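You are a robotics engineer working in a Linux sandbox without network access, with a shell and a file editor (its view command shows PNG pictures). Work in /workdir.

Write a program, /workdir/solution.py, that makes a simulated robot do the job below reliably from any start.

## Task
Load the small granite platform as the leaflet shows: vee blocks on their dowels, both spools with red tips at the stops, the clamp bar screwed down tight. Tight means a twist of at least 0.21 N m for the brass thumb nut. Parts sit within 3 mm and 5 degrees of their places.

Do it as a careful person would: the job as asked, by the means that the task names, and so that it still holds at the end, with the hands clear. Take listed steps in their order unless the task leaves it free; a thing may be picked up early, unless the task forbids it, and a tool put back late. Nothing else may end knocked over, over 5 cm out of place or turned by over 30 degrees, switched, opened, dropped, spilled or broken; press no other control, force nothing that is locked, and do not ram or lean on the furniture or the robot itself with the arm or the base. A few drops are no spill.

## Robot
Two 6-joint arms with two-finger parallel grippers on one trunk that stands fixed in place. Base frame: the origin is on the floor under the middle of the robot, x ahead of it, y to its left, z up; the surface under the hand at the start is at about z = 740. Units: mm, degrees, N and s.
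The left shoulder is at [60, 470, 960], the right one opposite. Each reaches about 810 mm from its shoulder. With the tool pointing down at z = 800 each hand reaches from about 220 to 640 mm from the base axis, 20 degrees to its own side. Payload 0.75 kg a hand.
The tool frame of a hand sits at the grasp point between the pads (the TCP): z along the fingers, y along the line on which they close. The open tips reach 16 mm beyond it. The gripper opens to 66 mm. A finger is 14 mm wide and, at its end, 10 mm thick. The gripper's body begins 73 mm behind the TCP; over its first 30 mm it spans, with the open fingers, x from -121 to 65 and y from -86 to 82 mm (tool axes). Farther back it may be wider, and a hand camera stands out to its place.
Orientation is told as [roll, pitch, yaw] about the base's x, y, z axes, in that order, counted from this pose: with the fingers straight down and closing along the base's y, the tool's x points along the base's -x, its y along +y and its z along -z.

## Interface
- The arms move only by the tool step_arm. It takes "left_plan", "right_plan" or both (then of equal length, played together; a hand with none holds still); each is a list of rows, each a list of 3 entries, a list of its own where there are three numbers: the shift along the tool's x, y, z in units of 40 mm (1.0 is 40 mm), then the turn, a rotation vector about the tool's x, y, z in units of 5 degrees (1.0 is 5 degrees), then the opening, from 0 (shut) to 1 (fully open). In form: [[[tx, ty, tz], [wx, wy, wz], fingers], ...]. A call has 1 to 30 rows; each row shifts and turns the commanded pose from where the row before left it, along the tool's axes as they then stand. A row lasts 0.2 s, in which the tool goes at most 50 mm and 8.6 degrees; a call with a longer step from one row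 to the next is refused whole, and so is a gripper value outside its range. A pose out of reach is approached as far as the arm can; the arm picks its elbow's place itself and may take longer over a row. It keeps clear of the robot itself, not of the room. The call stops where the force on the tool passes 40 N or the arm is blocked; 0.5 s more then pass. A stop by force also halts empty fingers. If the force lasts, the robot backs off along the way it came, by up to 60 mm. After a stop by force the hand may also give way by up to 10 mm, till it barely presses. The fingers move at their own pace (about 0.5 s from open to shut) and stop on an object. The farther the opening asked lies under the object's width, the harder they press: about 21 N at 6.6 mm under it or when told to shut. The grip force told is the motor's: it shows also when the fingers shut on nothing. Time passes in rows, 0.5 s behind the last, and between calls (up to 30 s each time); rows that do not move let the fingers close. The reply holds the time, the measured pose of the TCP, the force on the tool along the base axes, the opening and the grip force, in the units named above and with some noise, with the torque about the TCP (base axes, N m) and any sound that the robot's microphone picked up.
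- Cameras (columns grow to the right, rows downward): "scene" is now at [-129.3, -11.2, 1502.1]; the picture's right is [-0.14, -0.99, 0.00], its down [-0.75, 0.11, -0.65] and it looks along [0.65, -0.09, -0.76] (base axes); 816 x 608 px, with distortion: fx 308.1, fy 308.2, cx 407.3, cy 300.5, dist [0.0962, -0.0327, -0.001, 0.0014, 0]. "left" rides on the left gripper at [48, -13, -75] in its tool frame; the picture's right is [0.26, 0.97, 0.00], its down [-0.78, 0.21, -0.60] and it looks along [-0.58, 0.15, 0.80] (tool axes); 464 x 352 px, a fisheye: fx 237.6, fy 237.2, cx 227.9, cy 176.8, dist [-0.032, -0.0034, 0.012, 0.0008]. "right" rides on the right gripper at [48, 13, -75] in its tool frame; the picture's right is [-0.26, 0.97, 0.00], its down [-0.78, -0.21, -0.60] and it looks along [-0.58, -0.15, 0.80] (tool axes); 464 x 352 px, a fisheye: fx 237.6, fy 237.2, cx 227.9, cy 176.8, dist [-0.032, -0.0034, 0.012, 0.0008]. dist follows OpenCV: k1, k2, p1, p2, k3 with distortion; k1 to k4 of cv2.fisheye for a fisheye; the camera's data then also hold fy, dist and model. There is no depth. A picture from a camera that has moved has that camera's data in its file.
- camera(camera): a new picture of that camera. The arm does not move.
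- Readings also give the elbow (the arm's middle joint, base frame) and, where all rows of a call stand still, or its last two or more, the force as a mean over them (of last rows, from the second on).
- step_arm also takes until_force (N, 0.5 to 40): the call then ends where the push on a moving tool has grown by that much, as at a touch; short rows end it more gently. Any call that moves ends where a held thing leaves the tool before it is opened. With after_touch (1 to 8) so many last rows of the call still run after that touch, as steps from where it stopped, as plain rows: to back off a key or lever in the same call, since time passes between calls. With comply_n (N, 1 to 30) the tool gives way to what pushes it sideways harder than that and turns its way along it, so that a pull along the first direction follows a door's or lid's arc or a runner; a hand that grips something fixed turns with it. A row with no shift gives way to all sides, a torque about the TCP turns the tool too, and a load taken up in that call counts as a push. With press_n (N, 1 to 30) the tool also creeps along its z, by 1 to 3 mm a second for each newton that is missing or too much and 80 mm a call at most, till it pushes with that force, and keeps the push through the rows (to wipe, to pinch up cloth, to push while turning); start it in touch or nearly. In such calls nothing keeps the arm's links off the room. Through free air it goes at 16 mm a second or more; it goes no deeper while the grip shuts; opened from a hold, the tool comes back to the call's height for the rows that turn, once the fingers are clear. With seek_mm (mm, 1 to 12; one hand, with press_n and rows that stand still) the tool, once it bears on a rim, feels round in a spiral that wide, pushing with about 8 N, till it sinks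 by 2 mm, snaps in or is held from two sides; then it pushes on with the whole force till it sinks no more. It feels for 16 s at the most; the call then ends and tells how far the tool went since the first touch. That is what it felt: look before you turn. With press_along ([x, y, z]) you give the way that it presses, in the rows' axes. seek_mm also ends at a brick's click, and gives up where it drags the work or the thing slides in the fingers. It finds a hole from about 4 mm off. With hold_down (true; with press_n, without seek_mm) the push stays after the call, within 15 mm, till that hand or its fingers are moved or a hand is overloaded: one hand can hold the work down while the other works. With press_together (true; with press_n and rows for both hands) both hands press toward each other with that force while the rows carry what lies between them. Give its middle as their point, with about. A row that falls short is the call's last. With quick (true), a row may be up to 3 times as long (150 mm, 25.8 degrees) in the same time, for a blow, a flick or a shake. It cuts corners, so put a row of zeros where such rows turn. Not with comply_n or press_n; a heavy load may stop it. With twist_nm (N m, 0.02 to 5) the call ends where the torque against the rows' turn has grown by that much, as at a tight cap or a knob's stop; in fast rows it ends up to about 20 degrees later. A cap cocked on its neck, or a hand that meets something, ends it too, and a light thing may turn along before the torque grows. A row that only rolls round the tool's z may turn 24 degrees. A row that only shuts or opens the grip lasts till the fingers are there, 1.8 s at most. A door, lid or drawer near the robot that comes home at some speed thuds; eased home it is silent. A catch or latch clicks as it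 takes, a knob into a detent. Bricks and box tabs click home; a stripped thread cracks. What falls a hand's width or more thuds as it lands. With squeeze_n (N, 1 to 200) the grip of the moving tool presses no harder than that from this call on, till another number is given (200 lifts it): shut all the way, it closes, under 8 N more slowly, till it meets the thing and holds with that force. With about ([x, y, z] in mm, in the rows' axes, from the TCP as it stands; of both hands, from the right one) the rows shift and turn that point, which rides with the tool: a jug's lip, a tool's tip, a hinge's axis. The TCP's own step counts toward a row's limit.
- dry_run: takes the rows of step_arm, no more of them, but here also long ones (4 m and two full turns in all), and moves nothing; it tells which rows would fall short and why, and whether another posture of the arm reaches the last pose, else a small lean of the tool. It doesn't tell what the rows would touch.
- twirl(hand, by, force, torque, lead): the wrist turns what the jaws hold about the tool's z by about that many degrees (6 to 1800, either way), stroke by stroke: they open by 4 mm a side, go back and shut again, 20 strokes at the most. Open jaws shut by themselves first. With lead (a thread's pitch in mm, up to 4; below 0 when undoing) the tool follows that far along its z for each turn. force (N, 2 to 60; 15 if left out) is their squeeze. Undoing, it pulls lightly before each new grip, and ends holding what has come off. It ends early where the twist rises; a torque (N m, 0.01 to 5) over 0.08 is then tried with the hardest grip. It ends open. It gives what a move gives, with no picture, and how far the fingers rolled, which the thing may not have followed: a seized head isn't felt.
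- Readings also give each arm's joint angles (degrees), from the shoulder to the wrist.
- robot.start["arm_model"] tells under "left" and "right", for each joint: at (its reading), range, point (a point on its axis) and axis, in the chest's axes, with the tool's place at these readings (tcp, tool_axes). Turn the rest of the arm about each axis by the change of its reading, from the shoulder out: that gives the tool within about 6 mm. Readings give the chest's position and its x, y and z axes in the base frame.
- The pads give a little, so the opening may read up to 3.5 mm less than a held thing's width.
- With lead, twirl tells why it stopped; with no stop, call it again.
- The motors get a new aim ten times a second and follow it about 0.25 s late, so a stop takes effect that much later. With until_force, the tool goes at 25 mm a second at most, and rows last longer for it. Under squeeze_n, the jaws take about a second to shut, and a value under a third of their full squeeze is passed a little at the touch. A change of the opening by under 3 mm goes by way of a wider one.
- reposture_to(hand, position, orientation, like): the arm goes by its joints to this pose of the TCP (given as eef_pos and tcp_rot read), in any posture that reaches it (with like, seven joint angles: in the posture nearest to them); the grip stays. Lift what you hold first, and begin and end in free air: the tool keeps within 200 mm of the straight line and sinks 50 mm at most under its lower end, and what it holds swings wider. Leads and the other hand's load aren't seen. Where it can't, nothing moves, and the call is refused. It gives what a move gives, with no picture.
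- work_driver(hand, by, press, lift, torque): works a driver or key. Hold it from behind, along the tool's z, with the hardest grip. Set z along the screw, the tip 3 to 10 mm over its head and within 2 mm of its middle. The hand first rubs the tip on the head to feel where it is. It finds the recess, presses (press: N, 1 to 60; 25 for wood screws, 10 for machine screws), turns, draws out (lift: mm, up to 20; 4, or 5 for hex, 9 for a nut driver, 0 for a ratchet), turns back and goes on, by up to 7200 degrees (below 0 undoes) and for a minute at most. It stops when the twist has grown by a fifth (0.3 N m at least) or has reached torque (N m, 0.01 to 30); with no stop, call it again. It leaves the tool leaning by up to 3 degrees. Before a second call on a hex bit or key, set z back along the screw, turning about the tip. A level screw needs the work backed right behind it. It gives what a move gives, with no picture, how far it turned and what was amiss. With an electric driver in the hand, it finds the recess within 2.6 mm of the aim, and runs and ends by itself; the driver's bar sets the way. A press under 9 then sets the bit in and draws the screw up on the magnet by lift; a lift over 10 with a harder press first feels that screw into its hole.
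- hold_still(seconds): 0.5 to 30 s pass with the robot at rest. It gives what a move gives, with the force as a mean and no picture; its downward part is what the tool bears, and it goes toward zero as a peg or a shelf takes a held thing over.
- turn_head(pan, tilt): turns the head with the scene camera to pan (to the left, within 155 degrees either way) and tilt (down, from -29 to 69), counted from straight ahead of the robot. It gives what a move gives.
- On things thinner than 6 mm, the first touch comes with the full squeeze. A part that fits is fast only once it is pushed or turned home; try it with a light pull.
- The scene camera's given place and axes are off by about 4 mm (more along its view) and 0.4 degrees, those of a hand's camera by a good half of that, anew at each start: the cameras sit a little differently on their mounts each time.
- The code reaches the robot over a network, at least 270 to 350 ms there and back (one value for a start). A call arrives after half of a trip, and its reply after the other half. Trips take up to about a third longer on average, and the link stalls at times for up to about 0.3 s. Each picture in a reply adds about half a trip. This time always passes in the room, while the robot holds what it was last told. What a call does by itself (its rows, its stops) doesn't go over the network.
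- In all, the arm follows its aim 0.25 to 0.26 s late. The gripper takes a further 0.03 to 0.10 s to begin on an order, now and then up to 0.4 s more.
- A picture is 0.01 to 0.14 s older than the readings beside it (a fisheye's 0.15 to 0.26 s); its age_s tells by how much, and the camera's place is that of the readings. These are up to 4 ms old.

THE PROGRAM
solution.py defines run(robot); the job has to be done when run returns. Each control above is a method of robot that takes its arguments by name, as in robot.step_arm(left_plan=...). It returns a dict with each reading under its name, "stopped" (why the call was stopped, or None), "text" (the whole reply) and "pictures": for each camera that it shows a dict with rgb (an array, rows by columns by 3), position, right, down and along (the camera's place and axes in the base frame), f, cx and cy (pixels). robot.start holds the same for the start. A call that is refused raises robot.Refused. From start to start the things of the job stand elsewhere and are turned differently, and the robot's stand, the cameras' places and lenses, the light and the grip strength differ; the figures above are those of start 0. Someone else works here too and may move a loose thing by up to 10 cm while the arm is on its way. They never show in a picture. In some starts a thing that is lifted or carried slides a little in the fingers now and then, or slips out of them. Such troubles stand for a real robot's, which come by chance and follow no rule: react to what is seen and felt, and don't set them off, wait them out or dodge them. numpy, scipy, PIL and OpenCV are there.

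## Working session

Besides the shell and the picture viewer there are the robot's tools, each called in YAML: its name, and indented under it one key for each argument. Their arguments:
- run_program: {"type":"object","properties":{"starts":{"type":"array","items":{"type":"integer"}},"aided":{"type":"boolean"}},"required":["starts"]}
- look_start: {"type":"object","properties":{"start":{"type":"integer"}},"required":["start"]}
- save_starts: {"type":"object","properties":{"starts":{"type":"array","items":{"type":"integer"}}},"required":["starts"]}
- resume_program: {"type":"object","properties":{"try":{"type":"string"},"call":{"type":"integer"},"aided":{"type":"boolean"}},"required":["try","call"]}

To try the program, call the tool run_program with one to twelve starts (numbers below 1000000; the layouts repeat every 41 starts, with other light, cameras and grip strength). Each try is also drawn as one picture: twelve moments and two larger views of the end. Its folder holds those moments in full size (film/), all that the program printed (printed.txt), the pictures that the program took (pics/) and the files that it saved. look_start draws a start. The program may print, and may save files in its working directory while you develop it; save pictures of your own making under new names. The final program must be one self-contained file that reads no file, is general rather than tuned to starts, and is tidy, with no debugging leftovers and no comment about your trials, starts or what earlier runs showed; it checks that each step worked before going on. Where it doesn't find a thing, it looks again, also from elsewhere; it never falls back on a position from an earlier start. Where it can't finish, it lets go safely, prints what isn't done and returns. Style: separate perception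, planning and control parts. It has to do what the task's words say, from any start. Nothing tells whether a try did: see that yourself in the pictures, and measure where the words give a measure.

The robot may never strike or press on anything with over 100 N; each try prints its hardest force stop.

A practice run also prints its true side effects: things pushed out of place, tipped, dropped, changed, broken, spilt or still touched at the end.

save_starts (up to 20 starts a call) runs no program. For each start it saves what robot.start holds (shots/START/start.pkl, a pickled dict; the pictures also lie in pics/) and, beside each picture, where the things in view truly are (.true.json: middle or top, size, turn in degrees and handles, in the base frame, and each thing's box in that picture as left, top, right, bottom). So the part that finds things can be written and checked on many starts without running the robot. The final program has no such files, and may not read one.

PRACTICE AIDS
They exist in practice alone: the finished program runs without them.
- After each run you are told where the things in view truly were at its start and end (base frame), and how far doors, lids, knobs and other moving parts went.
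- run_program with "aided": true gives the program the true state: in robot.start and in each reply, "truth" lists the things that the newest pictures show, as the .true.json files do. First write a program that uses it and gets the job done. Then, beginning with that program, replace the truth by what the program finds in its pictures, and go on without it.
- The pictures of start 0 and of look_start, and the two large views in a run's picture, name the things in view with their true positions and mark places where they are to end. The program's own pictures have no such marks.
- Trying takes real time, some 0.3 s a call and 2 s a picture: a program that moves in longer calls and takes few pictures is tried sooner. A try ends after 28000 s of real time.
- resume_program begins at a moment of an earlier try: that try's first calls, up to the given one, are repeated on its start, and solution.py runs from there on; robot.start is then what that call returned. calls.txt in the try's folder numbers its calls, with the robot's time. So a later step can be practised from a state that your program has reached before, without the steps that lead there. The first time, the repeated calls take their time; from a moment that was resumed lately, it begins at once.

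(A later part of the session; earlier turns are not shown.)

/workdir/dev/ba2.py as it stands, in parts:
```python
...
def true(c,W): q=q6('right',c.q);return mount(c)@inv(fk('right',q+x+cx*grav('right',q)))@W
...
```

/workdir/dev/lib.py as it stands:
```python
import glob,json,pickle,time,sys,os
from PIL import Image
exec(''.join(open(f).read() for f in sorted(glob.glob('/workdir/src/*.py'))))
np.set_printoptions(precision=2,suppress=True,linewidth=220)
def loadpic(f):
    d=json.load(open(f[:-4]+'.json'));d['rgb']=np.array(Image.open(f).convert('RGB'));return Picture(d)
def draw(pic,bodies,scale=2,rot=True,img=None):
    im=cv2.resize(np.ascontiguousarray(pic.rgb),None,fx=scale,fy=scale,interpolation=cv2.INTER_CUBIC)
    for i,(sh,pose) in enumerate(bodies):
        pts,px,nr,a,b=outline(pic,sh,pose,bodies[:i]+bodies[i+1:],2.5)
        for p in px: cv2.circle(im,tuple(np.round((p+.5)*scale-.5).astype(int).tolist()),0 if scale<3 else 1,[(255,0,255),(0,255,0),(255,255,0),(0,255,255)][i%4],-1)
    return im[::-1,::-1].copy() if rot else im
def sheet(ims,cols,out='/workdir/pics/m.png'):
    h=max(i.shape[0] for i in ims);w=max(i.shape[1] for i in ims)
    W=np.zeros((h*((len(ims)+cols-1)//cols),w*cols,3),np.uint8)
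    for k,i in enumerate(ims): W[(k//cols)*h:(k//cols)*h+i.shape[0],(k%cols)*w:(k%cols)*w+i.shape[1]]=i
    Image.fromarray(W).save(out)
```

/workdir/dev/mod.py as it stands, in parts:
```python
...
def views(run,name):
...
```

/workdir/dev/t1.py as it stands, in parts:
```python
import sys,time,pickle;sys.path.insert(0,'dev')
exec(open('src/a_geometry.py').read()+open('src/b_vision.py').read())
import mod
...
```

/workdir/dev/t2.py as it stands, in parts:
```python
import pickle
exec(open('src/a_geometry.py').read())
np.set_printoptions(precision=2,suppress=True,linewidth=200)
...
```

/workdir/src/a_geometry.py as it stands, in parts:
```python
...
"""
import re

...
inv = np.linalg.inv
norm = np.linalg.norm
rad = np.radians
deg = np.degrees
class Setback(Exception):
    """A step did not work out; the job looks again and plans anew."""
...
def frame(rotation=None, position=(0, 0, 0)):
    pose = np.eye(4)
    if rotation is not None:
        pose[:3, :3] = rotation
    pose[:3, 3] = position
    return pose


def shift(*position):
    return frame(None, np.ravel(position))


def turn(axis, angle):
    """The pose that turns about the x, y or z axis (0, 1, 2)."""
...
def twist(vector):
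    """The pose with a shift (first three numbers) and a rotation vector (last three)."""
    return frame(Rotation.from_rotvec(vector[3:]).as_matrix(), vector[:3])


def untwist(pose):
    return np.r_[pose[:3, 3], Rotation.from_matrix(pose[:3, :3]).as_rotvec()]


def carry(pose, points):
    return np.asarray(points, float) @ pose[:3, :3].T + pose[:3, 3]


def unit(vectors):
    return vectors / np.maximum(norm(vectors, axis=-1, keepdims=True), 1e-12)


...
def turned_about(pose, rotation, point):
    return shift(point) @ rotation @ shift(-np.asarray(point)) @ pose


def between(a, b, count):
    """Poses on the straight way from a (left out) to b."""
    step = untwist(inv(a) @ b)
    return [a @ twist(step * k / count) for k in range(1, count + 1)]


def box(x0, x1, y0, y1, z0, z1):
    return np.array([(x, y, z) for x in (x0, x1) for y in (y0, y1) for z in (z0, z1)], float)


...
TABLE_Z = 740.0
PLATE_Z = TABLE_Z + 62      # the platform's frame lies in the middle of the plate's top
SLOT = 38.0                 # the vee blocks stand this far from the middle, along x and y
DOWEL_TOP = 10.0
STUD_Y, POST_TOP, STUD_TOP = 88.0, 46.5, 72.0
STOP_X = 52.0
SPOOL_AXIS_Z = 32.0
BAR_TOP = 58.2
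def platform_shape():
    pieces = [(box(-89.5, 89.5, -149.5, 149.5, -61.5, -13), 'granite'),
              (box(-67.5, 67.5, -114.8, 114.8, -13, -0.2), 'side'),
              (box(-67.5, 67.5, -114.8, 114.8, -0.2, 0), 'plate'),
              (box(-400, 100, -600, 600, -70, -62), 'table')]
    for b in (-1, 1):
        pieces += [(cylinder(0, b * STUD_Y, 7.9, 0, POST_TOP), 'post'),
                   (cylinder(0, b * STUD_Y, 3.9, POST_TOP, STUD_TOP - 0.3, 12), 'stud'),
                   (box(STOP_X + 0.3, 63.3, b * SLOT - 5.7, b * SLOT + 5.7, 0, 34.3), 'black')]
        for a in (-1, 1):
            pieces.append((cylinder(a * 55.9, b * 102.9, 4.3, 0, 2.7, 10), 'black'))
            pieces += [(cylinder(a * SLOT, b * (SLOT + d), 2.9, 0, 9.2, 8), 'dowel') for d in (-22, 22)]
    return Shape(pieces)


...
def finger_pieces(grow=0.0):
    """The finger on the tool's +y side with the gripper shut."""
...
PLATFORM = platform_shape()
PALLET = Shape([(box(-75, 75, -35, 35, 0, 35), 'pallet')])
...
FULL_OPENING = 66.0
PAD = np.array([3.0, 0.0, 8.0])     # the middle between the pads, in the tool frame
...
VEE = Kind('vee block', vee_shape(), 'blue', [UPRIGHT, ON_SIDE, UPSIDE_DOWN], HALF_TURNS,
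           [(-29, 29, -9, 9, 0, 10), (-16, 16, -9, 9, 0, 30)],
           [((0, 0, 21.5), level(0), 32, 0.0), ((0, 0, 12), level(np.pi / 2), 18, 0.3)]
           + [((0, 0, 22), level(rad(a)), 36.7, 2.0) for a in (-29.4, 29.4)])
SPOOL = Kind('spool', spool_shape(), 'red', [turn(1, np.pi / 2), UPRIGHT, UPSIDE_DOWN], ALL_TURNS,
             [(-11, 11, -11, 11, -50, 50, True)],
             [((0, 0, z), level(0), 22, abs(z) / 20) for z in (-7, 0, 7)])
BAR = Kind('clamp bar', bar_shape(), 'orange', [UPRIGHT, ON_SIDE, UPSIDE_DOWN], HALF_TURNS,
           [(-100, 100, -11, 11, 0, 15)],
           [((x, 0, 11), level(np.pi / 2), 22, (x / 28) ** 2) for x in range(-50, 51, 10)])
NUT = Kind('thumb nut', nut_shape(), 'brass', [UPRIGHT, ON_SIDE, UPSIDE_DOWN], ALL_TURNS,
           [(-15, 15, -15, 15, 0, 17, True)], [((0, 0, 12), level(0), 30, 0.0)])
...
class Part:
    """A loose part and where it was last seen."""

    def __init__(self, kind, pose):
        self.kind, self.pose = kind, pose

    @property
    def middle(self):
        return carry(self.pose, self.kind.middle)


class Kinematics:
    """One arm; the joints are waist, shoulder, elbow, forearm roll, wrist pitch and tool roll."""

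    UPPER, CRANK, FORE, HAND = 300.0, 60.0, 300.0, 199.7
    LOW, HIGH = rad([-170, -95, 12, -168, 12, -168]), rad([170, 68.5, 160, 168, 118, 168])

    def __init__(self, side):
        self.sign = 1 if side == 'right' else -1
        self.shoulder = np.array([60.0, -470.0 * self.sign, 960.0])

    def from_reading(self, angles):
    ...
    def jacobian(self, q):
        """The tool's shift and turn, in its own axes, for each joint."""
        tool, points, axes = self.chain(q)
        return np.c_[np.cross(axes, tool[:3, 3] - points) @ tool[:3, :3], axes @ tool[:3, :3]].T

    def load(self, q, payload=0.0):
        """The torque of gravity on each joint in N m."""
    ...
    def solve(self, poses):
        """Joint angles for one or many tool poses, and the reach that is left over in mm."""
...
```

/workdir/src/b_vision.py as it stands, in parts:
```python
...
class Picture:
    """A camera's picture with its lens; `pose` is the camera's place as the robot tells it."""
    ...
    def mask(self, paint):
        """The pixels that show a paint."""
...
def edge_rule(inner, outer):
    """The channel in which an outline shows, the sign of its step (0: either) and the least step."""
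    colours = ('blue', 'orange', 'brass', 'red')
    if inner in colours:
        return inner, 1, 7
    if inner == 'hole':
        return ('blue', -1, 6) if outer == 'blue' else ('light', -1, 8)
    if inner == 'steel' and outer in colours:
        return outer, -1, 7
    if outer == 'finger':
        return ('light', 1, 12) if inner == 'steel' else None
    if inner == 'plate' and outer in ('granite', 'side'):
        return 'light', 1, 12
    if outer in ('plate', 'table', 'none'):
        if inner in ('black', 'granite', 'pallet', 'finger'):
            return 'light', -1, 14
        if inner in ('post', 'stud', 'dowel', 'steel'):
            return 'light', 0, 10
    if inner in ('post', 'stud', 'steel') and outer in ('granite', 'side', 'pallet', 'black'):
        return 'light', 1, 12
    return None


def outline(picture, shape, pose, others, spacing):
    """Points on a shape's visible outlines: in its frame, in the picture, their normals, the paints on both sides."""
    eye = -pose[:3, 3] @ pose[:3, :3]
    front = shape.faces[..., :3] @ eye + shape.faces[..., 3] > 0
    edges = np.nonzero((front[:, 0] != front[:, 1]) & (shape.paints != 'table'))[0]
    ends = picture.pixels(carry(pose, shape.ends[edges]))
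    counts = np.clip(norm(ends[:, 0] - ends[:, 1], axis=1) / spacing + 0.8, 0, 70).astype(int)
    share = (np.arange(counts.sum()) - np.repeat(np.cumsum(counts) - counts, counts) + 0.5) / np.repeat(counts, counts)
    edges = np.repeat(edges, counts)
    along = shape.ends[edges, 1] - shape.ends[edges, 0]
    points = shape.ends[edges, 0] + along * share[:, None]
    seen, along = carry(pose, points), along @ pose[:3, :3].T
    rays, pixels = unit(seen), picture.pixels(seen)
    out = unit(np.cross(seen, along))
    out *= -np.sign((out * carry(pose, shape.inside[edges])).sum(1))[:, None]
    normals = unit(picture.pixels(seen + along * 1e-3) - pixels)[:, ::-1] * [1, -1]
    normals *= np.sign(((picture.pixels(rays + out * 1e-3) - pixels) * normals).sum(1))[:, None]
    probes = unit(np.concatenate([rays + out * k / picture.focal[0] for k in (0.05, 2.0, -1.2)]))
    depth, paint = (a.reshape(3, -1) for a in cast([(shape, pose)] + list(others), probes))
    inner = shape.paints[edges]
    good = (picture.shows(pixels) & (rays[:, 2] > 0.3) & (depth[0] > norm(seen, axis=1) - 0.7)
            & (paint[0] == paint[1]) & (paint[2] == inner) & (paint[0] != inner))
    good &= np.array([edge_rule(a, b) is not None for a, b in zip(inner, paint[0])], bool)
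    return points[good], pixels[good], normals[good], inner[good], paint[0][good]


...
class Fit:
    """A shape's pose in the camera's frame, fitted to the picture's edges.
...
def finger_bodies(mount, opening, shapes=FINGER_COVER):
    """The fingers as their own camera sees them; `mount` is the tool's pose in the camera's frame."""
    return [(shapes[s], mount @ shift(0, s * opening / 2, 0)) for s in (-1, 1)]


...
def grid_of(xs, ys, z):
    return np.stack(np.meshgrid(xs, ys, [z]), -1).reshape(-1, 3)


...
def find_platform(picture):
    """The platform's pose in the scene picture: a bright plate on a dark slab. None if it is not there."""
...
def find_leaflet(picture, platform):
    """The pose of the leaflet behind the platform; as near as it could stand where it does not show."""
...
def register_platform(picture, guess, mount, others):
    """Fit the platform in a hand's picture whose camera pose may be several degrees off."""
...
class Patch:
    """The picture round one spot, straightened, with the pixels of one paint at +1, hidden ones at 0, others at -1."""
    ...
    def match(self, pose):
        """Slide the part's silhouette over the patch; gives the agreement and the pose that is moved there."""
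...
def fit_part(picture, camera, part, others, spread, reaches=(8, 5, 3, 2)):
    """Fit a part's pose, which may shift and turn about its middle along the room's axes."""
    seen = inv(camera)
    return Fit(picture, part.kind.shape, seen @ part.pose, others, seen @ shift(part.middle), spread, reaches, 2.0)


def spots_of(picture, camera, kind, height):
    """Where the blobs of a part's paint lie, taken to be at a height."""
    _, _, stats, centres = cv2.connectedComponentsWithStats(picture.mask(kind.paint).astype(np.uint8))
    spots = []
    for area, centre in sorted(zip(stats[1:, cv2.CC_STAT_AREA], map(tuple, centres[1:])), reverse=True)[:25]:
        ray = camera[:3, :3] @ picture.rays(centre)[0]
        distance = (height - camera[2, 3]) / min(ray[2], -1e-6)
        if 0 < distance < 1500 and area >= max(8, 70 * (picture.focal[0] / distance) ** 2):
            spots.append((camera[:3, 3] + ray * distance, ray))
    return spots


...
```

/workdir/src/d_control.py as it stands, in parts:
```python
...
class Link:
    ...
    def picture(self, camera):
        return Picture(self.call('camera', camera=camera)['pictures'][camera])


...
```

```bash
cd /workdir; python3 - <<'E'
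s=open('src/a_geometry.py').read()
s=s.replace(""",
              (box(-400, 100, -600, 600, -70, -62), 'table')]""","]")
s=s.replace('''

class Kinematics:''','''

class Seat:
    """Where a part belongs on the platform; `rise` is how far above it the part is clear of its pins."""

    def __init__(self, name, kind, pose, rise):
        self.name, self.kind, self.pose, self.rise = name, kind, pose, rise


SIDES = {'left': 1, 'right': -1}
SEATS = ([Seat(f'{row} {side} vee block', VEE, shift(x, s * SLOT, 0) @ turn(2, np.pi / 2), DOWEL_TOP)
          for row, x in (('far', SLOT), ('near', -SLOT)) for side, s in SIDES.items()]
         + [Seat(f'{side} spool', SPOOL, shift(STOP_X - 50, s * SLOT, SPOOL_AXIS_Z) @ turn(1, np.pi / 2), 14.0)
            for side, s in SIDES.items()]
         + [Seat('clamp bar', BAR, shift(0, 0, BAR_TOP - 15) @ turn(2, np.pi / 2), STUD_TOP - BAR_TOP + 12)]
         + [Seat(f'{side} thumb nut', NUT, shift(0, s * STUD_Y, BAR_TOP), STUD_TOP - BAR_TOP)
            for side, s in SIDES.items()])


class Room:
    """What stands where. All poses are in the base frame as the scene camera first had it."""

    def __init__(self, platform, leaflet):
        self.platform, self.leaflet, self.pallet = platform, leaflet, None
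        self.loose, self.seated = [], {}

    def parts(self, without=None):
        return [part for part in self.loose + list(self.seated.values()) if part is not without]

    def bodies(self, camera, without=None, platform=True):
        """The things' shapes with their poses in a camera's frame."""
        things = [(part.kind.shape, part.pose) for part in self.parts(without)]
        things += [(PLATFORM, self.platform)] * platform + [(PALLET, self.pallet)] * (self.pallet is not None)
        return [(shape, inv(camera) @ pose) for shape, pose in things]

    def in_work_area(self, point):
        """Whether a point is on this job's part of the table and in front of the leaflet."""
        x, y, _ = carry(inv(self.platform), point)
        depth, across, _ = carry(inv(self.leaflet), [point[0], point[1], TABLE_Z])
        return -340 < x < 260 and abs(y) < 600 and (depth < 0 or abs(across) > 230)

    def floors(self, point, slack):
        """The heights of the level faces on which a part near a point may stand."""
        x, y, _ = np.abs(carry(inv(self.platform), point))
        on_slab, on_plate = max(x - 90, y - 150), max(x - 68, y - 115)
        return ([TABLE_Z] * int(on_slab > -slack) + [PLATE_Z] * int(on_plate < slack)
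                + [PLATE_Z - 12] * int(on_slab < slack and on_plate > -slack))


class Kinematics:''')
open('src/a_geometry.py','w').write(s)
s=open('src/b_vision.py').read()
s=s.replace("edges = np.nonzero((front[:, 0] != front[:, 1]) & (shape.paints != 'table'))[0]","edges = np.nonzero(front[:, 0] != front[:, 1])[0]")
s=s.replace("if outer in ('plate', 'table', 'none'):","if outer in ('plate', 'none'):")
a=s.index('def spots_of')
s=s[:a]+'''def paint_rays(picture, camera, kind):
    """The rays, in the room, to the blobs of a part's paint; the largest blob comes first."""
    _, _, stats, centres = cv2.connectedComponentsWithStats(picture.mask(kind.paint).astype(np.uint8))
    rays = []
    for area, centre in sorted(zip(stats[1:, cv2.CC_STAT_AREA], map(tuple, centres[1:])), reverse=True)[:30]:
        ray = camera[:3, :3] @ picture.rays(centre)[0]
        distance = (camera[2, 3] - TABLE_Z) / max(-ray[2], 1e-6)
        if distance < 1600 and area >= max(8, 70 * (picture.focal[0] / distance) ** 2):
            rays.append(ray)
    return rays


def at_height(camera, ray, z):
    return camera[:3, 3] + ray * (z - camera[2, 3]) / ray[2]


def match_part(picture, camera, kind, ray, stand, others):
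    """The agreement and pose of a part that shows on a ray and lies as `stand` does, but for its place and yaw."""
    painted = np.mean([s.middle for s in kind.shape.solids if s.paint == kind.paint], axis=0)
    spot = at_height(camera, ray, carry(stand, painted)[2])
    patch = Patch(picture, camera, spot, kind, others)
    axial = kind.round and abs(stand[2, 2]) > 0.99
    poses = [turn(2, yaw) @ stand for yaw in rad(np.arange(0, 1 if axial else 360, 10 if kind is BAR else 15))]
    pose = max((patch.match(shift(spot - carry(pose, painted)) @ pose) for pose in poses), key=lambda m: m[0])[1]
    return max((patch.match(turned_about(pose, turn(2, yaw), carry(pose, kind.middle)))
                for yaw in rad([0] if axial else [-6, -3, 0, 3, 6])), key=lambda m: m[0])


def stands_on(room, camera, kind, ray):
    """The ways in which a part that shows on a ray may lie, each with a handicap for the less usual ones."""
    stands = []
    for floor in (TABLE_Z, PLATE_Z, PLATE_Z - 12):
        spot = at_height(camera, ray, floor + 12)
        if room.in_work_area(spot) and floor in room.floors(spot, 20):
            stands += [(shift(0, 0, floor) @ rest, 0.06 * (k > 0) + 0.03 * (floor > TABLE_Z))
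                       for k, rest in enumerate(kind.rests[:1] if kind is SPOOL else kind.rests)]
    tip = at_height(camera, ray, POCKET_Z + 85)
    if kind is SPOOL and room.in_work_area(tip) and TABLE_Z in room.floors(tip, -20):
        stands.append((shift(0, 0, POCKET_Z + 50), 0.0))
    return stands


def find_parts(picture, camera, room, kind, others, near=None):
    """The loose parts of one kind in a picture, all or those within 130 mm of a point."""
    parts, others = [], list(others)
    for ray in paint_rays(picture, camera, kind):
        taken = parts + [part for part in room.seated.values() if part.kind is kind]
        if near is not None and norm(np.cross(near - camera[:3, 3], ray)) > 130:
            continue
        if any(norm(np.cross(part.middle - camera[:3, 3], ray)) < min(kind.radius * 0.6, 14) for part in taken):
            continue
        matches = [(match_part(picture, camera, kind, ray, stand, others), handicap)
                   for stand, handicap in stands_on(room, camera, kind, ray)]
        matches = sorted(((score - handicap, pose) for (score, pose), handicap in matches), key=lambda m: -m[0])
        if matches and matches[0][0] > 0.5:
            part = Part(kind, matches[0][1], [pose for score, pose in matches[1:3] if score > matches[0][0] - 0.15])
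            if all(norm(part.middle - other.middle) > 17 for other in taken):
                parts.append(part)
    return parts


class Calibration:
    """Where one hand truly is. The joints' offsets and the arm's place are learnt from views of the platform."""

    SPREAD = np.r_[rad([1.5] * 6), 7, 7, 5, 1, 1, 1, rad([0.4] * 3)]
    SCATTER = np.diag(np.r_[[0.8] * 3, rad([0.25] * 3)] ** 2)
    DRIFT = np.diag(np.r_[[3.0] * 3, rad([0.8] * 3)] ** 2)

    def __init__(self, model, told, mount):
        self.model, self.told, self.mount = model, told, mount
        self.errors, self.views = np.zeros(15), []
        self.local = np.eye(4)      # what the newest view adds; it holds only near that view

    def tool(self, q):
        return shift(self.errors[6:9]) @ self.model.pose(q + self.errors[:6]) @ twist(self.errors[9:]) @ self.local

    def joints(self, tools):
        """The readings at which the tool truly has these poses, and the reach left over."""
        q, left = self.model.solve(shift(-self.errors[6:9]) @ tools @ inv(twist(self.errors[9:]) @ self.local))
        return q - self.errors[:6], left

    def learn(self, q, tool, weight, lasting):
        self.local = np.eye(4)
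        noise = inv(weight + np.eye(6) * 1e-6)
        if lasting:
            self.views = self.views[:6] + self.views[6:][-30:] + [(q, tool, inv(noise + self.SCATTER))]
            for _ in range(3):
                total, pull = np.diag(self.SPREAD ** -2.0), -self.errors / self.SPREAD ** 2
                for at, seen, trust in self.views:
                    now = self.tool(at)
                    miss = untwist(inv(now) @ seen)
                    slope = np.c_[self.model.jacobian(at), np.r_[now[:3, :3].T, np.zeros((3, 3))], np.eye(6)]
                    trust = trust / np.sqrt(1 + miss @ trust @ miss / 20)
                    total, pull = total + slope.T @ trust @ slope, pull + slope.T @ trust @ miss
                self.errors = self.errors + np.linalg.solve(total, pull)
        self.local = twist(self.DRIFT @ np.linalg.solve(self.DRIFT + noise, untwist(inv(self.tool(q)) @ tool)))


class Sight:
    """A picture of a hand's camera, with the hand's pose at that moment."""

    def __init__(self, picture, calibration, opening, room):
        self.picture, self.calibration, self.room = picture, calibration, room
        self.q = calibration.model.solve(picture.pose @ calibration.told)[0]
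        self.covers = finger_bodies(calibration.mount, opening)

    @property
    def tool(self):
        return self.calibration.tool(self.q)

    @property
    def camera(self):
        return self.tool @ inv(self.calibration.mount)

    def locate_hand(self, lasting=True):
        """Set the hand's pose right by the platform; tells whether the platform showed well enough."""
        mount, guess = self.calibration.mount, inv(self.camera) @ self.room.platform
        others = self.covers + self.room.bodies(self.camera, platform=False)
        if self.calibration.views:
            fits = [Fit(self.picture, PLATFORM, guess, others, mount, [4, 4, 4, 1.2, 1.2, 1.2], reaches)
                    for reaches in ((5, 3, 2), (12, 8, 5, 3, 2))]
            fit = max(fits, key=lambda fit: fit.count)
        if not self.calibration.views or fit.share < 0.6:
            fit = register_platform(self.picture, guess, mount, others)
        if fit.share < 0.6 or fit.count < 40:
            return False
        self.calibration.learn(self.q, self.room.platform @ inv(fit.pose) @ mount, fit.weight, lasting)
        return True

    def measure(self, part, spread, poses=None):
        """The best fit of a part, from its pose or from each of several; the fit's pose is made the room's."""
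        others = self.covers + self.room.bodies(self.camera, without=part)
        scale = self.picture.focal[0] / norm(part.middle - self.camera[:3, 3])
        wide = float(np.clip(1.2 * spread[0] * scale, 5, 14))
        fits = [fit_part(self.picture, self.camera, Part(part.kind, pose), others, spread, reaches)
                for pose in poses or [part.pose] for reaches in ((4, 3, 2), (wide, 0.6 * wide, 3, 2))]
        fit = max(fits, key=lambda fit: fit.share)
        fit.pose = self.camera @ fit.pose
        return fit

    def measure_held(self, kind, held, searching):
        """The pose in the tool's frame of the part between the fingers, or None; `held` is the pose expected."""
        mount = self.calibration.mount
        others = self.covers + self.room.bodies(self.camera)
        pivot, best = mount @ shift(PAD), None
        tries = [(0, 0, 0)] + [(x, z, a) for a in (0, -12, 12, -25, 25, -45, 45)
                               for x, z in ((0, 0), (0, 5), (5, 0), (-5, 0))] * searching
        for x, z, angle in tries:
            start = mount @ shift(x, 0, z) @ turned_about(held, turn(1, rad(angle)), PAD)
            for reaches in ((4, 3, 2), (12, 8, 5, 3, 2)):
                fit = Fit(self.picture, kind.shape, start, others, pivot, [3, 1.5, 3, 3, 8, 6], reaches, 2.5)
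                best = fit if best is None or fit.share > best.share else best
            if best.share > 0.8:
                break
        if best.share < 0.5 or best.count < 25:
            return None
        self.covers = self.covers + [(kind.shape, best.pose)]
        return inv(mount) @ best.pose
'''
open('src/b_vision.py','w').write(s)
s=open('src/a_geometry.py').read()
s=s.replace('''    """A loose part and where it was last seen."""

    def __init__(self, kind, pose):
        self.kind, self.pose = kind, pose
''','''    """A part, where it was last seen, and other poses that would have looked much the same."""

    def __init__(self, kind, pose, lookalikes=()):
        self.kind, self.pose, self.lookalikes = kind, pose, list(lookalikes)
''')
s=s.replace("SLOT = 38.0 ","POCKET_Z = TABLE_Z + 13     # the floor of the pallet's pockets\nSLOT = 38.0 ")
open('src/a_geometry.py','w').write(s)
E
cat > src/c_planning.py <<'E'


# ======================================================================================
# Planning: obstacles, grips, ways of the arm
# ======================================================================================

def skin(corners, spacing):
    """Points all over a convex piece."""
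    corners = np.asarray(corners, float)
    points = [corners]
    for a, b, c in corners[ConvexHull(corners).simplices]:
        n = int(2 * max(norm(a - b), norm(b - c), norm(c - a)) / spacing) + 1
        i, j = np.array([(i, j) for i in range(n + 1) for j in range(n + 1 - i)]).T[..., None] / n
        points.append(a + (b - a) * i + (c - a) * j)
    points = np.concatenate(points)
    _, first = np.unique((points / spacing).round(), axis=0, return_index=True)
    return np.r_[corners, points[first]]


FINGER_SKIN = np.concatenate([skin(piece, spacing) for piece, spacing in zip(finger_pieces(), (4.5, 9, 12))])
BODY_SKIN = np.concatenate([skin(box(-22, 22, -86, 86, -103, -73), 11), skin(box(-121, -22, -24, 24, -135, -82), 11),
                            skin(box(-38, 38, -38, 38, -240, -103), 25)])
CAMERA_SKIN = skin([(x, y, z) for x, z in ((41, -80), (55, -70), (65, -84), (51, -95)) for y in (2, 26)], 7)


def hand_skin(side, opening):
    """Points on a hand in its tool frame, and the room to be left round each."""
    finger = FINGER_SKIN + [0, opening / 2, 0]
    points = np.concatenate([finger, finger * [1, -1, 1], BODY_SKIN, CAMERA_SKIN * [1, -SIDES[side], 1]])
    return points, np.interp(-points[:, 2], [-12, 20, 75, 130], [1.2, 3, 6, 9])


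def part_skin(kind):
    return np.concatenate([skin(box(*bounds[:6]), 7) for bounds in kind.bulk])


class Obstacles:
    """Boxes and cylinders that the hands keep clear of."""

    def __init__(self, placed):
        self.placed = placed
        bounds = np.array([b[:6] for _, b in placed], float).reshape(-1, 3, 2)
        self.frames = np.array([inv(pose @ shift(b.mean(1))) for (pose, _), b in zip(placed, bounds)])
        self.halves = (bounds[..., 1] - bounds[..., 0]) / 2
        self.round = np.array([len(b) > 6 for _, b in placed])

    @classmethod
    def of(cls, room, without=None):
        fixed = [(-2000, 2000, -2000, 2000, -400, -62), (-90, 90, -150, 150, -62, -12), (-68, 68, -115, 115, -12, 0)]
        for s in (-1, 1):
            y = s * STUD_Y
            fixed += [(-8, 8, y - 8, y + 8, 0, POST_TOP, True), (-4, 4, y - 4, y + 4, 0, STUD_TOP, True),
                      (STOP_X, 64, s * SLOT - 6, s * SLOT + 6, 0, 35)]
            fixed += [(x - 3, x + 3, s * d - 3, s * d + 3, 0, DOWEL_TOP, True) for x in (-SLOT, SLOT) for d in (16, 60)]
        placed = [(room.platform, bounds) for bounds in fixed] + [(room.leaflet, (-8, 60, -220, 220, -30, 315))]
        placed += [(room.pallet, (-78, 78, -38, 38, 0, 35))] * (room.pallet is not None)
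        return cls(placed + [(part.pose, bounds) for part in room.parts(without) for bounds in part.kind.bulk])

    def plus(self, pose, bulk):
        return Obstacles(self.placed + [(pose, bounds) for bounds in bulk])

    def distances(self, points, which=slice(None)):
        frames, halves = self.frames[which], self.halves[which]
        local = np.abs(points @ frames[:, :3, :3].transpose(0, 2, 1) + frames[:, None, :3, 3])
        round_ = self.round[which]
        local[round_, :, 0], local[round_, :, 1] = np.hypot(local[round_, :, 0], local[round_, :, 1]), 0
        out = local - halves[:, None]
        most = np.maximum(np.maximum(out[..., 0], out[..., 1]), out[..., 2])
        np.maximum(out, 0, out=out)
        return np.sqrt(np.einsum('ijk,ijk->ij', out, out)) + np.minimum(most, 0)

    def clearance(self, pose, points, margins):
        """The least room, up to 20 mm, round points that ride on a pose."""
        points = carry(pose, points)
        rough = self.distances(points[::25]).min(1) < 55
        return min((self.distances(points, rough) - margins).min(), 20.0) if rough.any() else 20.0


def effort(calibration, tools):
    """How awkward tool poses are for an arm; infinite where it cannot take them."""
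    q, left = calibration.joints(tools)
    tilt = deg(np.arccos(np.clip(-tools[..., 2, 2], -1, 1)))
    leeway = deg(calibration.model.leeway(q))
    cost = (tilt / 50) ** 2 + np.maximum(0, 1.2 - left / 25) ** 2 + np.maximum(0, 1.1 - leeway / 16) ** 2
    return np.where((left > 4) & (leeway > 2.5) & (tilt < 72), cost, np.inf)


def backed_off(tool, distance):
    """The pose from which an empty hand comes in: back along the fingers and up."""
    return shift(unit(np.array([0, 0, 1.0]) - 1.5 * tool[:3, 2]) * distance) @ tool


JAW_GAP = 7.0       # the room on either side of a part between the open fingers


class Station:
    """The ways in which one hand can grip a part that lies at one pose, and lift it by `rise`."""

    def __init__(self, hand, kind, pose, rise, obstacles, on_table):
        self.hand, self.kind, self.obstacles, self.pose, self.rise = hand, kind, obstacles, pose, rise
        twins = kind.twins
        if kind.round and abs(pose[2, 2]) < 0.9:
            pose = pose @ turn(2, np.arctan2(-pose[2, 0], pose[2, 1]))
            twins = twins[::12] if on_table else twins
        self.poses = pose @ twins
        self.tools = self.poses[:, None] @ kind.grips
        self.costs = np.full(self.tools.shape[:2], np.inf)
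        down = self.tools[..., 2, 2] < -0.3
        tools = self.tools[down]
        self.costs[down] = (effort(hand.calibration, tools) + effort(hand.calibration, shift(0, 0, rise) @ tools)) / 2
        self.checked = np.zeros(self.costs.shape, bool)
        self.with_part = None

    def confirm(self, grip):
        """Whether the cheapest way with this grip is known to be clear; if it is not known, it is checked."""
        way = self.costs[:, grip].argmin(), grip
        if self.checked[way]:
            return True
        self.checked[way] = True
        self.with_part = self.with_part or self.obstacles.plus(self.pose, self.kind.bulk)
        points, margins = hand_skin(self.hand.side, self.kind.widths[grip] + 2 * JAW_GAP)
        tool, room = self.tools[way], 20.0
        for distance in (0, 12, 26, 45):
            room = min(room, self.with_part.clearance(backed_off(tool, distance), points, margins))
            if room < 0:
                break
        reachable = room >= 0 and np.isfinite(effort(self.hand.calibration, backed_off(tool, 45)))
        self.costs[way] += max(0, 1 - room / 3) ** 2 if reachable else np.inf
        return False


class Leg:
    """One carry by one hand, from a station to another one."""

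    def __init__(self, part, start, end, seat):
        self.part, self.start, self.end, self.seat, self.hand = part, start, end, seat, start.hand
        self.grip = 0

    def cost(self):
        costs = self.start.costs.min(0) + self.end.costs.min(0) + self.part.kind.grip_costs
        self.grip = costs.argmin()
        return costs[self.grip]

    def confirm(self):
        return self.end.confirm(self.grip) and self.start.confirm(self.grip)

    def pose_at(self, station):
        return station.poses[station.costs[:, self.grip].argmin()]


def free_places(room, kind, obstacles, rests):
    """Poses on the open table at which a part may be laid down to be gripped anew."""
    x0, y0, _ = room.platform[:3, 3]
    spots = grid_of(x0 + np.arange(-235, 40, 30.0), y0 + np.arange(-360, 361, 30.0), TABLE_Z + 25)
    gaps = obstacles.distances(spots, slice(1, None)).min(0)
    spots, gaps = spots[gaps > 40], gaps[gaps > 40]
    chance, points, places = np.random.default_rng(len(spots)), part_skin(kind)[::3], []
    for k in chance.integers(len(spots), size=500 if len(spots) else 0):
        rest = rests[chance.integers(len(rests))]
        pose = shift(spots[k, 0], spots[k, 1], TABLE_Z) @ turn(2, chance.uniform(-np.pi, np.pi)) @ rest
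        placed = carry(pose, points)
        gap = obstacles.distances(placed, slice(1, None)).min()
        if gap > 22 and placed[:, 0].min() > x0 - 275:
            rolls_off = abs(pose[1, 2]) if kind.round else 0.0
            places.append((pose, 25 / gap + 1.5 * rolls_off))
    return places[:260]


def plan_carry(room, hands, parts, seat, shun=()):
    """The first leg of the easiest way to bring one of the parts to a seat, directly or by way of the table."""
    kind, target = seat.kind, room.platform @ seat.pose
    options = []
    for part in parts:
        obstacles = Obstacles.of(room, without=part)
        rise = 30.0 if kind is SPOOL and abs(part.pose[2, 2]) > 0.9 else 15.0
        starts = [Station(hand, kind, part.pose, rise, obstacles, False) for hand in hands]
        ends = [Station(hand, kind, target, seat.rise + 4, obstacles, False) for hand in hands]
        for station in starts + ends:
            for hand, grip, cost in shun:
                station.costs[:, grip] += cost * (hand is station.hand)
        options += [(0.0, [Leg(part, start, end, seat)]) for start, end in zip(starts, ends)]
        if part is parts[0]:
            for pose, cost in free_places(room, kind, obstacles, kind.rests[:1]):
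                stops = [Station(hand, kind, pose, 15.0, obstacles, True) for hand in hands]
                options += [(1.0 + cost, [Leg(part, start, stops[i], None), Leg(part, stops[j], end, seat)])
                            for i, start in enumerate(starts) for j, end in enumerate(ends)]
    return cheapest(options)


def cheapest(options):
    """The first leg of the cheapest option; an option's grips are checked for room only when it is in the lead."""
    queue = [(0.0, k) for k in range(len(options))]
    for _ in range(60000):
        if not queue:
            break
        bound, k = heapq.heappop(queue)
        extra, legs = options[k]
        cost = extra + sum(leg.cost() for leg in legs)
        if cost <= bound + 1e-9 and all(leg.confirm() for leg in legs[::-1]):
            legs[0].total = cost
            return legs[0]
        if np.isfinite(cost):
            heapq.heappush(queue, (cost, k))
    return None


def tool_pose(position, tilt=0.0, heading=0.0, roll=0.0):
    """The fingers point down, leaning by `tilt` toward `heading`."""
    return shift(position) @ turn(2, heading) @ turn(1, -tilt) @ turn(2, roll) @ turn(1, np.pi)


def plan_view(hand, obstacles, point, distance, heading=None, tilt=0.0):
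    """A pose from which the hand's camera sees a point clear of the open fingers, as near as can be to a wish."""
    model = hand.calibration.model
    outward = np.arctan2(*(point - model.shoulder)[1::-1])
    heading = outward if heading is None else heading
    spot = inv(hand.calibration.mount)[:3, 3] + distance * unit(np.array([-0.3, 0.15 * SIDES[hand.side], 1]))
    wishes = np.array([(t, outward + h, r) for t in rad(np.arange(0, 56, 8)) for h in rad(np.arange(-90, 91, 15))
                       for r in rad([-40, 0, 40])])
    tools = np.array([tool_pose(point, *wish) @ shift(-spot) for wish in wishes])
    costs = effort(hand.calibration, tools) + (wishes[:, 1] - heading) ** 2 + 4 * (wishes[:, 0] - tilt) ** 2
    costs += 0.3 * np.abs(wishes[:, 2])
    for k in np.argsort(costs)[:80]:
        if np.isfinite(costs[k]) and obstacles.clearance(tools[k], *hand_skin(hand.side, FULL_OPENING)) > 10:
            return tools[k]
    return None


def raised(calibration, q, height):
    """The joints with the tool lifted to a height, and drawn in as far as the arm's length calls for."""
    model, tool = calibration.model, calibration.tool(q)
    tool = shift(0, 0, max(height - tool[2, 3], 0)) @ tool
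    wrist = carry(tool, [0, 0, -model.HAND]) - model.shoulder
    out = norm(wrist[:2])
    spare = np.sqrt(max(592 ** 2 - wrist[2] ** 2, 1)) - out
    q = calibration.joints(shift(*(wrist[:2] / out * min(spare, 0)), 0) @ tool)[0]
    return np.clip(q, model.LOW + rad(3), model.HIGH - rad(3))


def way_room(calibration, obstacles, waypoints, points, margins):
    """By how much a way through joint waypoints keeps its distance; next to its ends less of it is asked."""
    tools = []
    for a, b in zip(waypoints, waypoints[1:]):
        count = int(np.abs((b - a) * [650, 650, 500, 250, 250, 130]).max() / 14) + 1
        tools += [calibration.tool(a + (b - a) * k / count) for k in range(count)]
    tools.append(calibration.tool(waypoints[-1]))
    rooms = np.array([obstacles.clearance(tool, points, margins) for tool in tools])
    gone = np.r_[0, np.cumsum(norm(np.diff([tool[:3, 3] for tool in tools], axis=0), axis=1))]
    asked = np.minimum(np.minimum(rooms[0] + 0.12 * gone, min(rooms[-1], 99) + 0.12 * (gone[-1] - gone)) - 3, 14)
    return (rooms - asked).min()


def plan_way(hand, obstacles, start, goal, points, margins):
    """Joint waypoints from one posture to another, over the things in between."""
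    calibration, best = hand.calibration, (-4.0, None)
    for height, via in ((0, 0), (850, 0), (915, 0), (975, 0), (930, 1), (1010, 1)):
        ends = [[raised(calibration, q, height)] * int(calibration.tool(q)[2, 3] < height - 8) for q in (start, goal)]
        way = ends[0] + [hand.home] * via + ends[1] + [goal]
        room = way_room(calibration, obstacles, [start] + way, points, margins)
        if room >= 0:
            return way
        best = max(best, (room, way), key=lambda found: found[0])
    if best[1] is None:
        raise Setback(f'no clear way for the {hand.side} hand')
    return best[1]
E
sed -i 's/^import re$/import heapq/' src/a_geometry.py
cat > dev/t8.py <<'E'
exec(open('dev/lib.py').read())
NAMES={'blue vee block':VEE,'red-tipped spool':SPOOL,'orange clamp bar':BAR,'brass thumb nut':NUT}
class H:
    def __init__(s,side):
        s.side=side;m=Kinematics(side);M=inv(frame(np.array([[.26*SIDES[side],.97,0],[-.78,.21*SIDES[side],-.6],[-.58,.15*SIDES[side],.8]]).T,[48,-13*SIDES[side],-75]))
        s.calibration=Calibration(m,M,M);s.home=m.solve(tool_pose([330,250*SIDES[side],1000]))[0]
def room_of(s):
    st=pickle.load(open(f'shots/{s}/start.pkl','rb'));sc=Picture(st['pictures']['scene'])
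    W=find_platform(sc);room=Room(W,find_leaflet(sc,W))
    for x in json.load(open(f'shots/{s}/pics/000_scene.true.json'))['things']:
        k=NAMES.get(x['name'])
        if k: room.loose.append(Part(k,shift(*x['centre'][:2],803 if k is SPOOL else 740)@turn(2,rad(x['yaw']))))
        if 'pallet' in x['name']: room.pallet=shift(*x['centre'][:2],740)@turn(2,rad(x['yaw']))
    return room
def tilt(T): return int(deg(np.arccos(-T[2,2])))
if __name__=='__main__':
  hands=[H('left'),H('right')]
  for s in map(int,sys.argv[1:]):
    room=room_of(s);print('start',s,room.platform[:2,3].round())
    for seat in SEATS:
        parts=[p for p in room.loose if p.kind is seat.kind]
        for n in range(3):
            t=time.time();leg=plan_carry(room,hands,parts,seat)
            if leg is None: print('   ',seat.name,'NO PLAN');part=parts[0];break
            part=leg.part;parts=[part];g=seat.kind.grips[leg.grip];A=leg.pose_at(leg.start)@g;B=leg.pose_at(leg.end)@g;c=leg.hand.calibration
            t1=time.time();pts,mg=hand_skin(leg.hand.side,seat.kind.widths[leg.grip]);ps=carry(inv(g),part_skin(seat.kind))
            try: way=len(plan_way(leg.hand,Obstacles.of(room,part),c.joints(shift(0,0,leg.start.rise)@A)[0],c.joints(shift(0,0,leg.end.rise)@B)[0],np.r_[pts,ps],np.r_[mg,np.full(len(ps),2)]))
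            except Setback: way='NO WAY'
            print('   ',seat.name,leg.hand.side,'pinch',leg.grip//48,'ang',leg.grip%48*7.5,'tilt',tilt(A),tilt(B),'left',int(c.joints(A)[1]),int(c.joints(B)[1]),'cam up' if B[2,0]>.2 else '','cost %.1f'%leg.total,'SEAT' if leg.seat else leg.pose_at(leg.end)[:2,3].round(),'way',way,'%.1f %.1f'%(t1-t,time.time()-t1))
            part.pose=leg.pose_at(leg.end)
            if leg.seat:break
        part.pose=room.platform@seat.pose;room.loose.remove(part);room.seated[seat]=part
E
timeout 500 python3 dev/t8.py 18 1 9
```

```text
start 18 [496.   8.]
    far left vee block left pinch 2 ang 337.5 tilt 22 22 left 175 41  cost 2.5 SEAT way 3 1.7 0.2
    far right vee block left pinch 2 ang 37.5 tilt 37 37 left 169 38 cam up cost 3.2 SEAT way 3 1.4 0.3
    near left vee block left pinch 0 ang 7.5 tilt 7 7 left 255 40  cost 0.1 SEAT way 3 1.4 0.3
    near right vee block left pinch 1 ang 22.5 tilt 22 22 left 112 27 cam up cost 1.0 SEAT way 3 1.3 0.4
    left spool left pinch 1 ang 37.5 tilt 37 52 left 237 229  cost 4.0 [531. 278.] way 3 3.5 0.2
    left spool left pinch 1 ang 105.0 tilt 14 15 left 45 31 cam up cost 0.6 SEAT way 3 1.4 0.2
    right spool left pinch 1 ang 45.0 tilt 45 45 left 177 294  cost 4.5 [441. 278.] way 3 4.4 0.2
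    right spool left pinch 1 ang 112.5 tilt 22 26 left 104 29 cam up cost 0.9 SEAT way 3 1.4 0.3
    clamp bar right pinch 5 ang 30.0 tilt 29 30 left 198 28 cam up cost 1.2 SEAT way 3 2.3 0.4
    left thumb nut right pinch 0 ang 0.0 tilt 0 0 left 110 142  cost 1.4 [261. -52.] way 3 2.0 0.1
    left thumb nut left pinch 0 ang 7.5 tilt 7 7 left 71 37  cost 0.0 SEAT way 3 1.8 0.2
    right thumb nut right pinch 0 ang 7.5 tilt 7 7 left 275 33  cost 0.0 SEAT way 3 2.0 0.2
start 1 [599. -38.]
    far left vee block NO PLAN
    far right vee block NO PLAN
    near left vee block left pinch 2 ang 322.5 tilt 37 37 left 78 37  cost 3.2 SEAT way 3 1.2 0.3
    near right vee block left pinch 1 ang 322.5 tilt 37 37 left 50 40  cost 5.9 [ 364. -128.] way 3 1.4 0.3
    near right vee block right pinch 0 ang 337.5 tilt 22 22 left 224 23  cost 1.9 SEAT way 2 1.4 0.2
    left spool right pinch 1 ang 300.0 tilt 59 30 left 133 138 cam up cost 5.9 [ 394. -308.] way 3 3.8 0.3
    left spool right pinch 1 ang 120.0 tilt 29 41 left 319 26 cam up cost 2.1 SEAT way 3 1.7 0.5
    right spool right pinch 1 ang 300.0 tilt 59 30 left 115 138 cam up cost 5.7 [ 394. -308.] way 3 3.3 0.2
    right spool right pinch 1 ang 232.5 tilt 37 37 left 330 30  cost 1.9 SEAT way 3 1.9 0.4
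    clamp bar right pinch 3 ang 307.5 tilt 52 52 left 211 11  cost 4.5 SEAT way 4 2.2 0.9
    left thumb nut left pinch 0 ang 322.5 tilt 37 37 left 42 39  cost 2.2 SEAT way 3 2.0 0.4
    right thumb nut right pinch 0 ang 22.5 tilt 22 22 left 157 28 cam up cost 0.5 SEAT way 3 2.1 0.1
start 9 [602.  52.]
    far left vee block NO PLAN
    far right vee block NO PLAN
    near left vee block left pinch 0 ang 337.5 tilt 22 22 left 165 31  cost 1.0 SEAT way 3 1.4 0.2
    near right vee block left pinch 2 ang 330.0 tilt 30 30 left 125 23  cost 3.1 SEAT way 3 1.2 0.3
    left spool left pinch 1 ang 52.5 tilt 52 37 left 204 319  cost 5.0 [397. 292.] way 3 2.9 0.1
    left spool left pinch 1 ang 120.0 tilt 29 30 left 130 24 cam up cost 1.3 SEAT way 3 1.6 0.3
    right spool left pinch 1 ang 45.0 tilt 45 45 left 133 279  cost 5.2 [487. 322.] way 3 3.2 0.1
    right spool left pinch 1 ang 112.5 tilt 22 36 left 76 19 cam up cost 1.6 SEAT way 3 1.4 0.3
    clamp bar right pinch 5 ang 0.0 tilt 0 0 left 159 121  cost 6.0 [367. -98.] way 3 2.4 0.1
    clamp bar left pinch 3 ang 307.5 tilt 52 52 left 121 15  cost 4.3 SEAT way 2 2.4 0.2
    left thumb nut left pinch 0 ang 22.5 tilt 22 22 left 49 33 cam up cost 0.6 SEAT way 3 2.1 0.4
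    right thumb nut right pinch 0 ang 322.5 tilt 37 37 left 106 29  cost 1.4 SEAT way 3 2.1 0.1
```

```bash
cd /workdir; cat > /tmp/a.py <<'E'
exec(open('dev/t8.py').read().split("if __name__")[0])
hands=[H('left'),H('right')]
for s in (1,9,8,2,7):
  room=room_of(s);ob=Obstacles.of(room);print('start',s)
  for seat in SEATS[:2]:
    for h in hands:
        res=[]
        for d,w in ((0,32),(15,35.6),(29.4,36.7),(42,36),(90,18)):
          best=None
          for ang in np.arange(0,60,2.5):
           for flip in (0,180):
            sg=-SIDES[h.side];P=room.platform@seat.pose
            T=tool_pose(carry(P,[0,0,22 if d<90 else 12]),rad(ang),rad(d*sg),rad(flip))@shift(-PAD)
            if not np.isfinite(effort(h.calibration,T)+effort(h.calibration,shift(0,0,14)@T)):continue
            pts,mg=hand_skin(h.side,w+7);D=ob.distances(carry(T,pts))-mg;i,j=np.unravel_index(D.argmin(),D.shape)
            r=(round(D.min(),1),float(ang),flip,int(h.calibration.joints(T)[1]),int(i),pts[j].round().tolist())
            if best is None or r[0]>best[0]+.3:best=r
          if best: print('  ',seat.name,h.side,d,best)
E
timeout 500 python3 /tmp/a.py | sed 's/np.float64//'
```

```text
start 1
   far left vee block left 29.4 ((-9.5), 50.0, 180, 19, 1, [-121.0, -24.0, -82.0])
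   far left vee block left 42 ((-3.4), 55.0, 0, 29, 11, [6.0, 13.0, -73.0])
   far left vee block right 29.4 ((-0.6), 50.0, 0, 15, 4, [22.0, -86.0, -103.0])
   far left vee block right 42 ((3.0), 50.0, 0, 18, 12, [-2.0, -22.0, 15.0])
   far right vee block right 0 ((-2.6), 40.0, 180, 13, 4, [4.0, 44.0, -50.0])
   far right vee block right 15 ((-4.6), 37.5, 0, 21, 4, [16.0, -43.0, -59.0])
   far right vee block right 29.4 ((-3.9), 32.5, 0, 14, 4, [27.0, -28.0, -55.0])
   far right vee block right 42 ((2.3), 32.5, 0, 13, 4, [22.0, -16.0, -73.0])
start 9
   far left vee block left 0 ((-2.1), 35.0, 180, 10, 10, [-21.0, -44.0, -39.0])
   far left vee block left 15 ((-4.6), 37.5, 0, 28, 11, [16.0, 43.0, -59.0])
   far left vee block left 29.4 ((-2.5), 30.0, 0, 12, 11, [27.0, 28.0, -55.0])
   far left vee block left 42 ((3.7), 30.0, 0, 11, 12, [-2.0, 22.0, 15.0])
   far right vee block left 15 ((2.1), 55.0, 0, 19, 9, [8.0, -21.0, 15.0])
   far right vee block left 29.4 ((3.5), 47.5, 0, 17, 11, [22.0, 86.0, -103.0])
   far right vee block left 42 ((3.1), 45.0, 0, 12, 5, [-2.0, 22.0, 15.0])
   far right vee block right 29.4 ((-21.8), 57.5, 180, 22, 1, [-121.0, 24.0, -82.0])
start 8
   far left vee block left 15 ((-6.8), 42.5, 0, 12, 11, [8.0, 41.0, -59.0])
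   far left vee block left 29.4 ((-5.1), 37.5, 180, 17, 11, [-20.0, -29.0, -60.0])
   far left vee block left 42 ((-0.4), 35.0, 0, 8, 11, [22.0, 11.0, -73.0])
   far left vee block right 0 ((-4.7), 57.5, 180, 22, 1, [-93.0, -6.0, -82.0])
   far left vee block right 15 ((2.6), 37.5, 0, 9, 16, [8.0, 21.0, 15.0])
   far left vee block right 29.4 ((7.3), 35.0, 0, 14, 15, [9.0, -24.0, 11.0])
   far left vee block right 42 ((3.5), 32.5, 0, 9, 12, [-2.0, -22.0, 15.0])
   far right vee block right 0 ((-0.9), 27.5, 180, 24, 4, [-21.0, 44.0, -39.0])
   far right vee block right 15 ((-1.4), 20.0, 0, 9, 4, [28.0, -38.0, -49.0])
   far right vee block right 29.4 ((5.3), 20.0, 0, 14, 4, [27.0, -28.0, -55.0])
   far right vee block right 42 ((4.1), 20.0, 0, 14, 5, [-2.0, -22.0, 15.0])
   far right vee block right 90 ((-8.6), 35.0, 0, 10, 3, [24.0, 37.0, -43.0])
start 2
   far left vee block left 0 ((-0.8), 27.5, 180, 9, 11, [-21.0, -44.0, -39.0])
   far left vee block left 15 ((-4.6), 37.5, 0, 47, 11, [16.0, 43.0, -59.0])
   far left vee block left 29.4 ((3.1), 22.5, 0, 10, 11, [27.0, 28.0, -55.0])
   far left vee block left 42 ((4.0), 22.5, 0, 11, 12, [-2.0, 22.0, 15.0])
   far left vee block left 90 ((-9.9), 55.0, 180, 28, 10, [-21.0, 37.0, -39.0])
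   far left vee block right 29.4 ((-0.5), 50.0, 0, 17, 4, [22.0, -86.0, -103.0])
   far left vee block right 42 ((3.1), 47.5, 0, 18, 12, [-2.0, -22.0, 15.0])
   far right vee block left 15 ((2.5), 45.0, 180, 13, 9, [-2.0, 21.0, 15.0])
   far right vee block left 29.4 ((6.8), 37.5, 180, 10, 9, [-2.0, 22.0, 15.0])
   far right vee block left 42 ((3.3), 37.5, 0, 10, 5, [-2.0, 22.0, 15.0])
   far right vee block right 0 ((-2.2), 37.5, 180, 10, 4, [-6.0, 44.0, -41.0])
   far right vee block right 15 ((-4.8), 37.5, 0, 27, 4, [16.0, -43.0, -59.0])
   far right vee block right 29.4 ((-1.0), 27.5, 0, 8, 4, [27.0, -28.0, -55.0])
   far right vee block right 42 ((3.9), 27.5, 0, 10, 5, [-2.0, -22.0, 15.0])
start 7
   far left vee block left 0 ((1.1), 5.0, 180, 8, 11, [-24.0, -44.0, -48.0])
   far left vee block left 15 ((3.0), 5.0, 180, 10, 16, [-2.0, -22.0, 15.0])
   far left vee block left 29.4 ((5.1), 17.5, 0, 50, 16, [8.0, 22.0, 15.0])
   far left vee block left 42 ((4.3), 17.5, 0, 50, 12, [-7.0, 23.0, -1.0])
   far left vee block left 90 ((-7.1), 15.0, 180, 20, 12, [4.0, -20.0, -0.0])
   far right vee block left 0 ((-0.6), 27.5, 180, 24, 4, [-5.0, 44.0, -57.0])
   far right vee block left 15 ((2.8), 27.5, 180, 39, 8, [-2.0, -21.0, 15.0])
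   far right vee block left 29.4 ((6.9), 32.5, 0, 57, 8, [8.0, 22.0, 15.0])
   far right vee block left 42 ((4.3), 17.5, 0, 7, 5, [-7.0, 23.0, -1.0])
   far right vee block left 90 ((-6.4), 30.0, 180, 9, 5, [7.0, -20.0, -2.0])
   far right vee block right 29.4 ((-9.8), 57.5, 0, 21, 3, [27.0, -27.0, -46.0])
   far right vee block right 42 ((-3.2), 55.0, 0, 25, 4, [-5.0, -8.0, -73.0])
```

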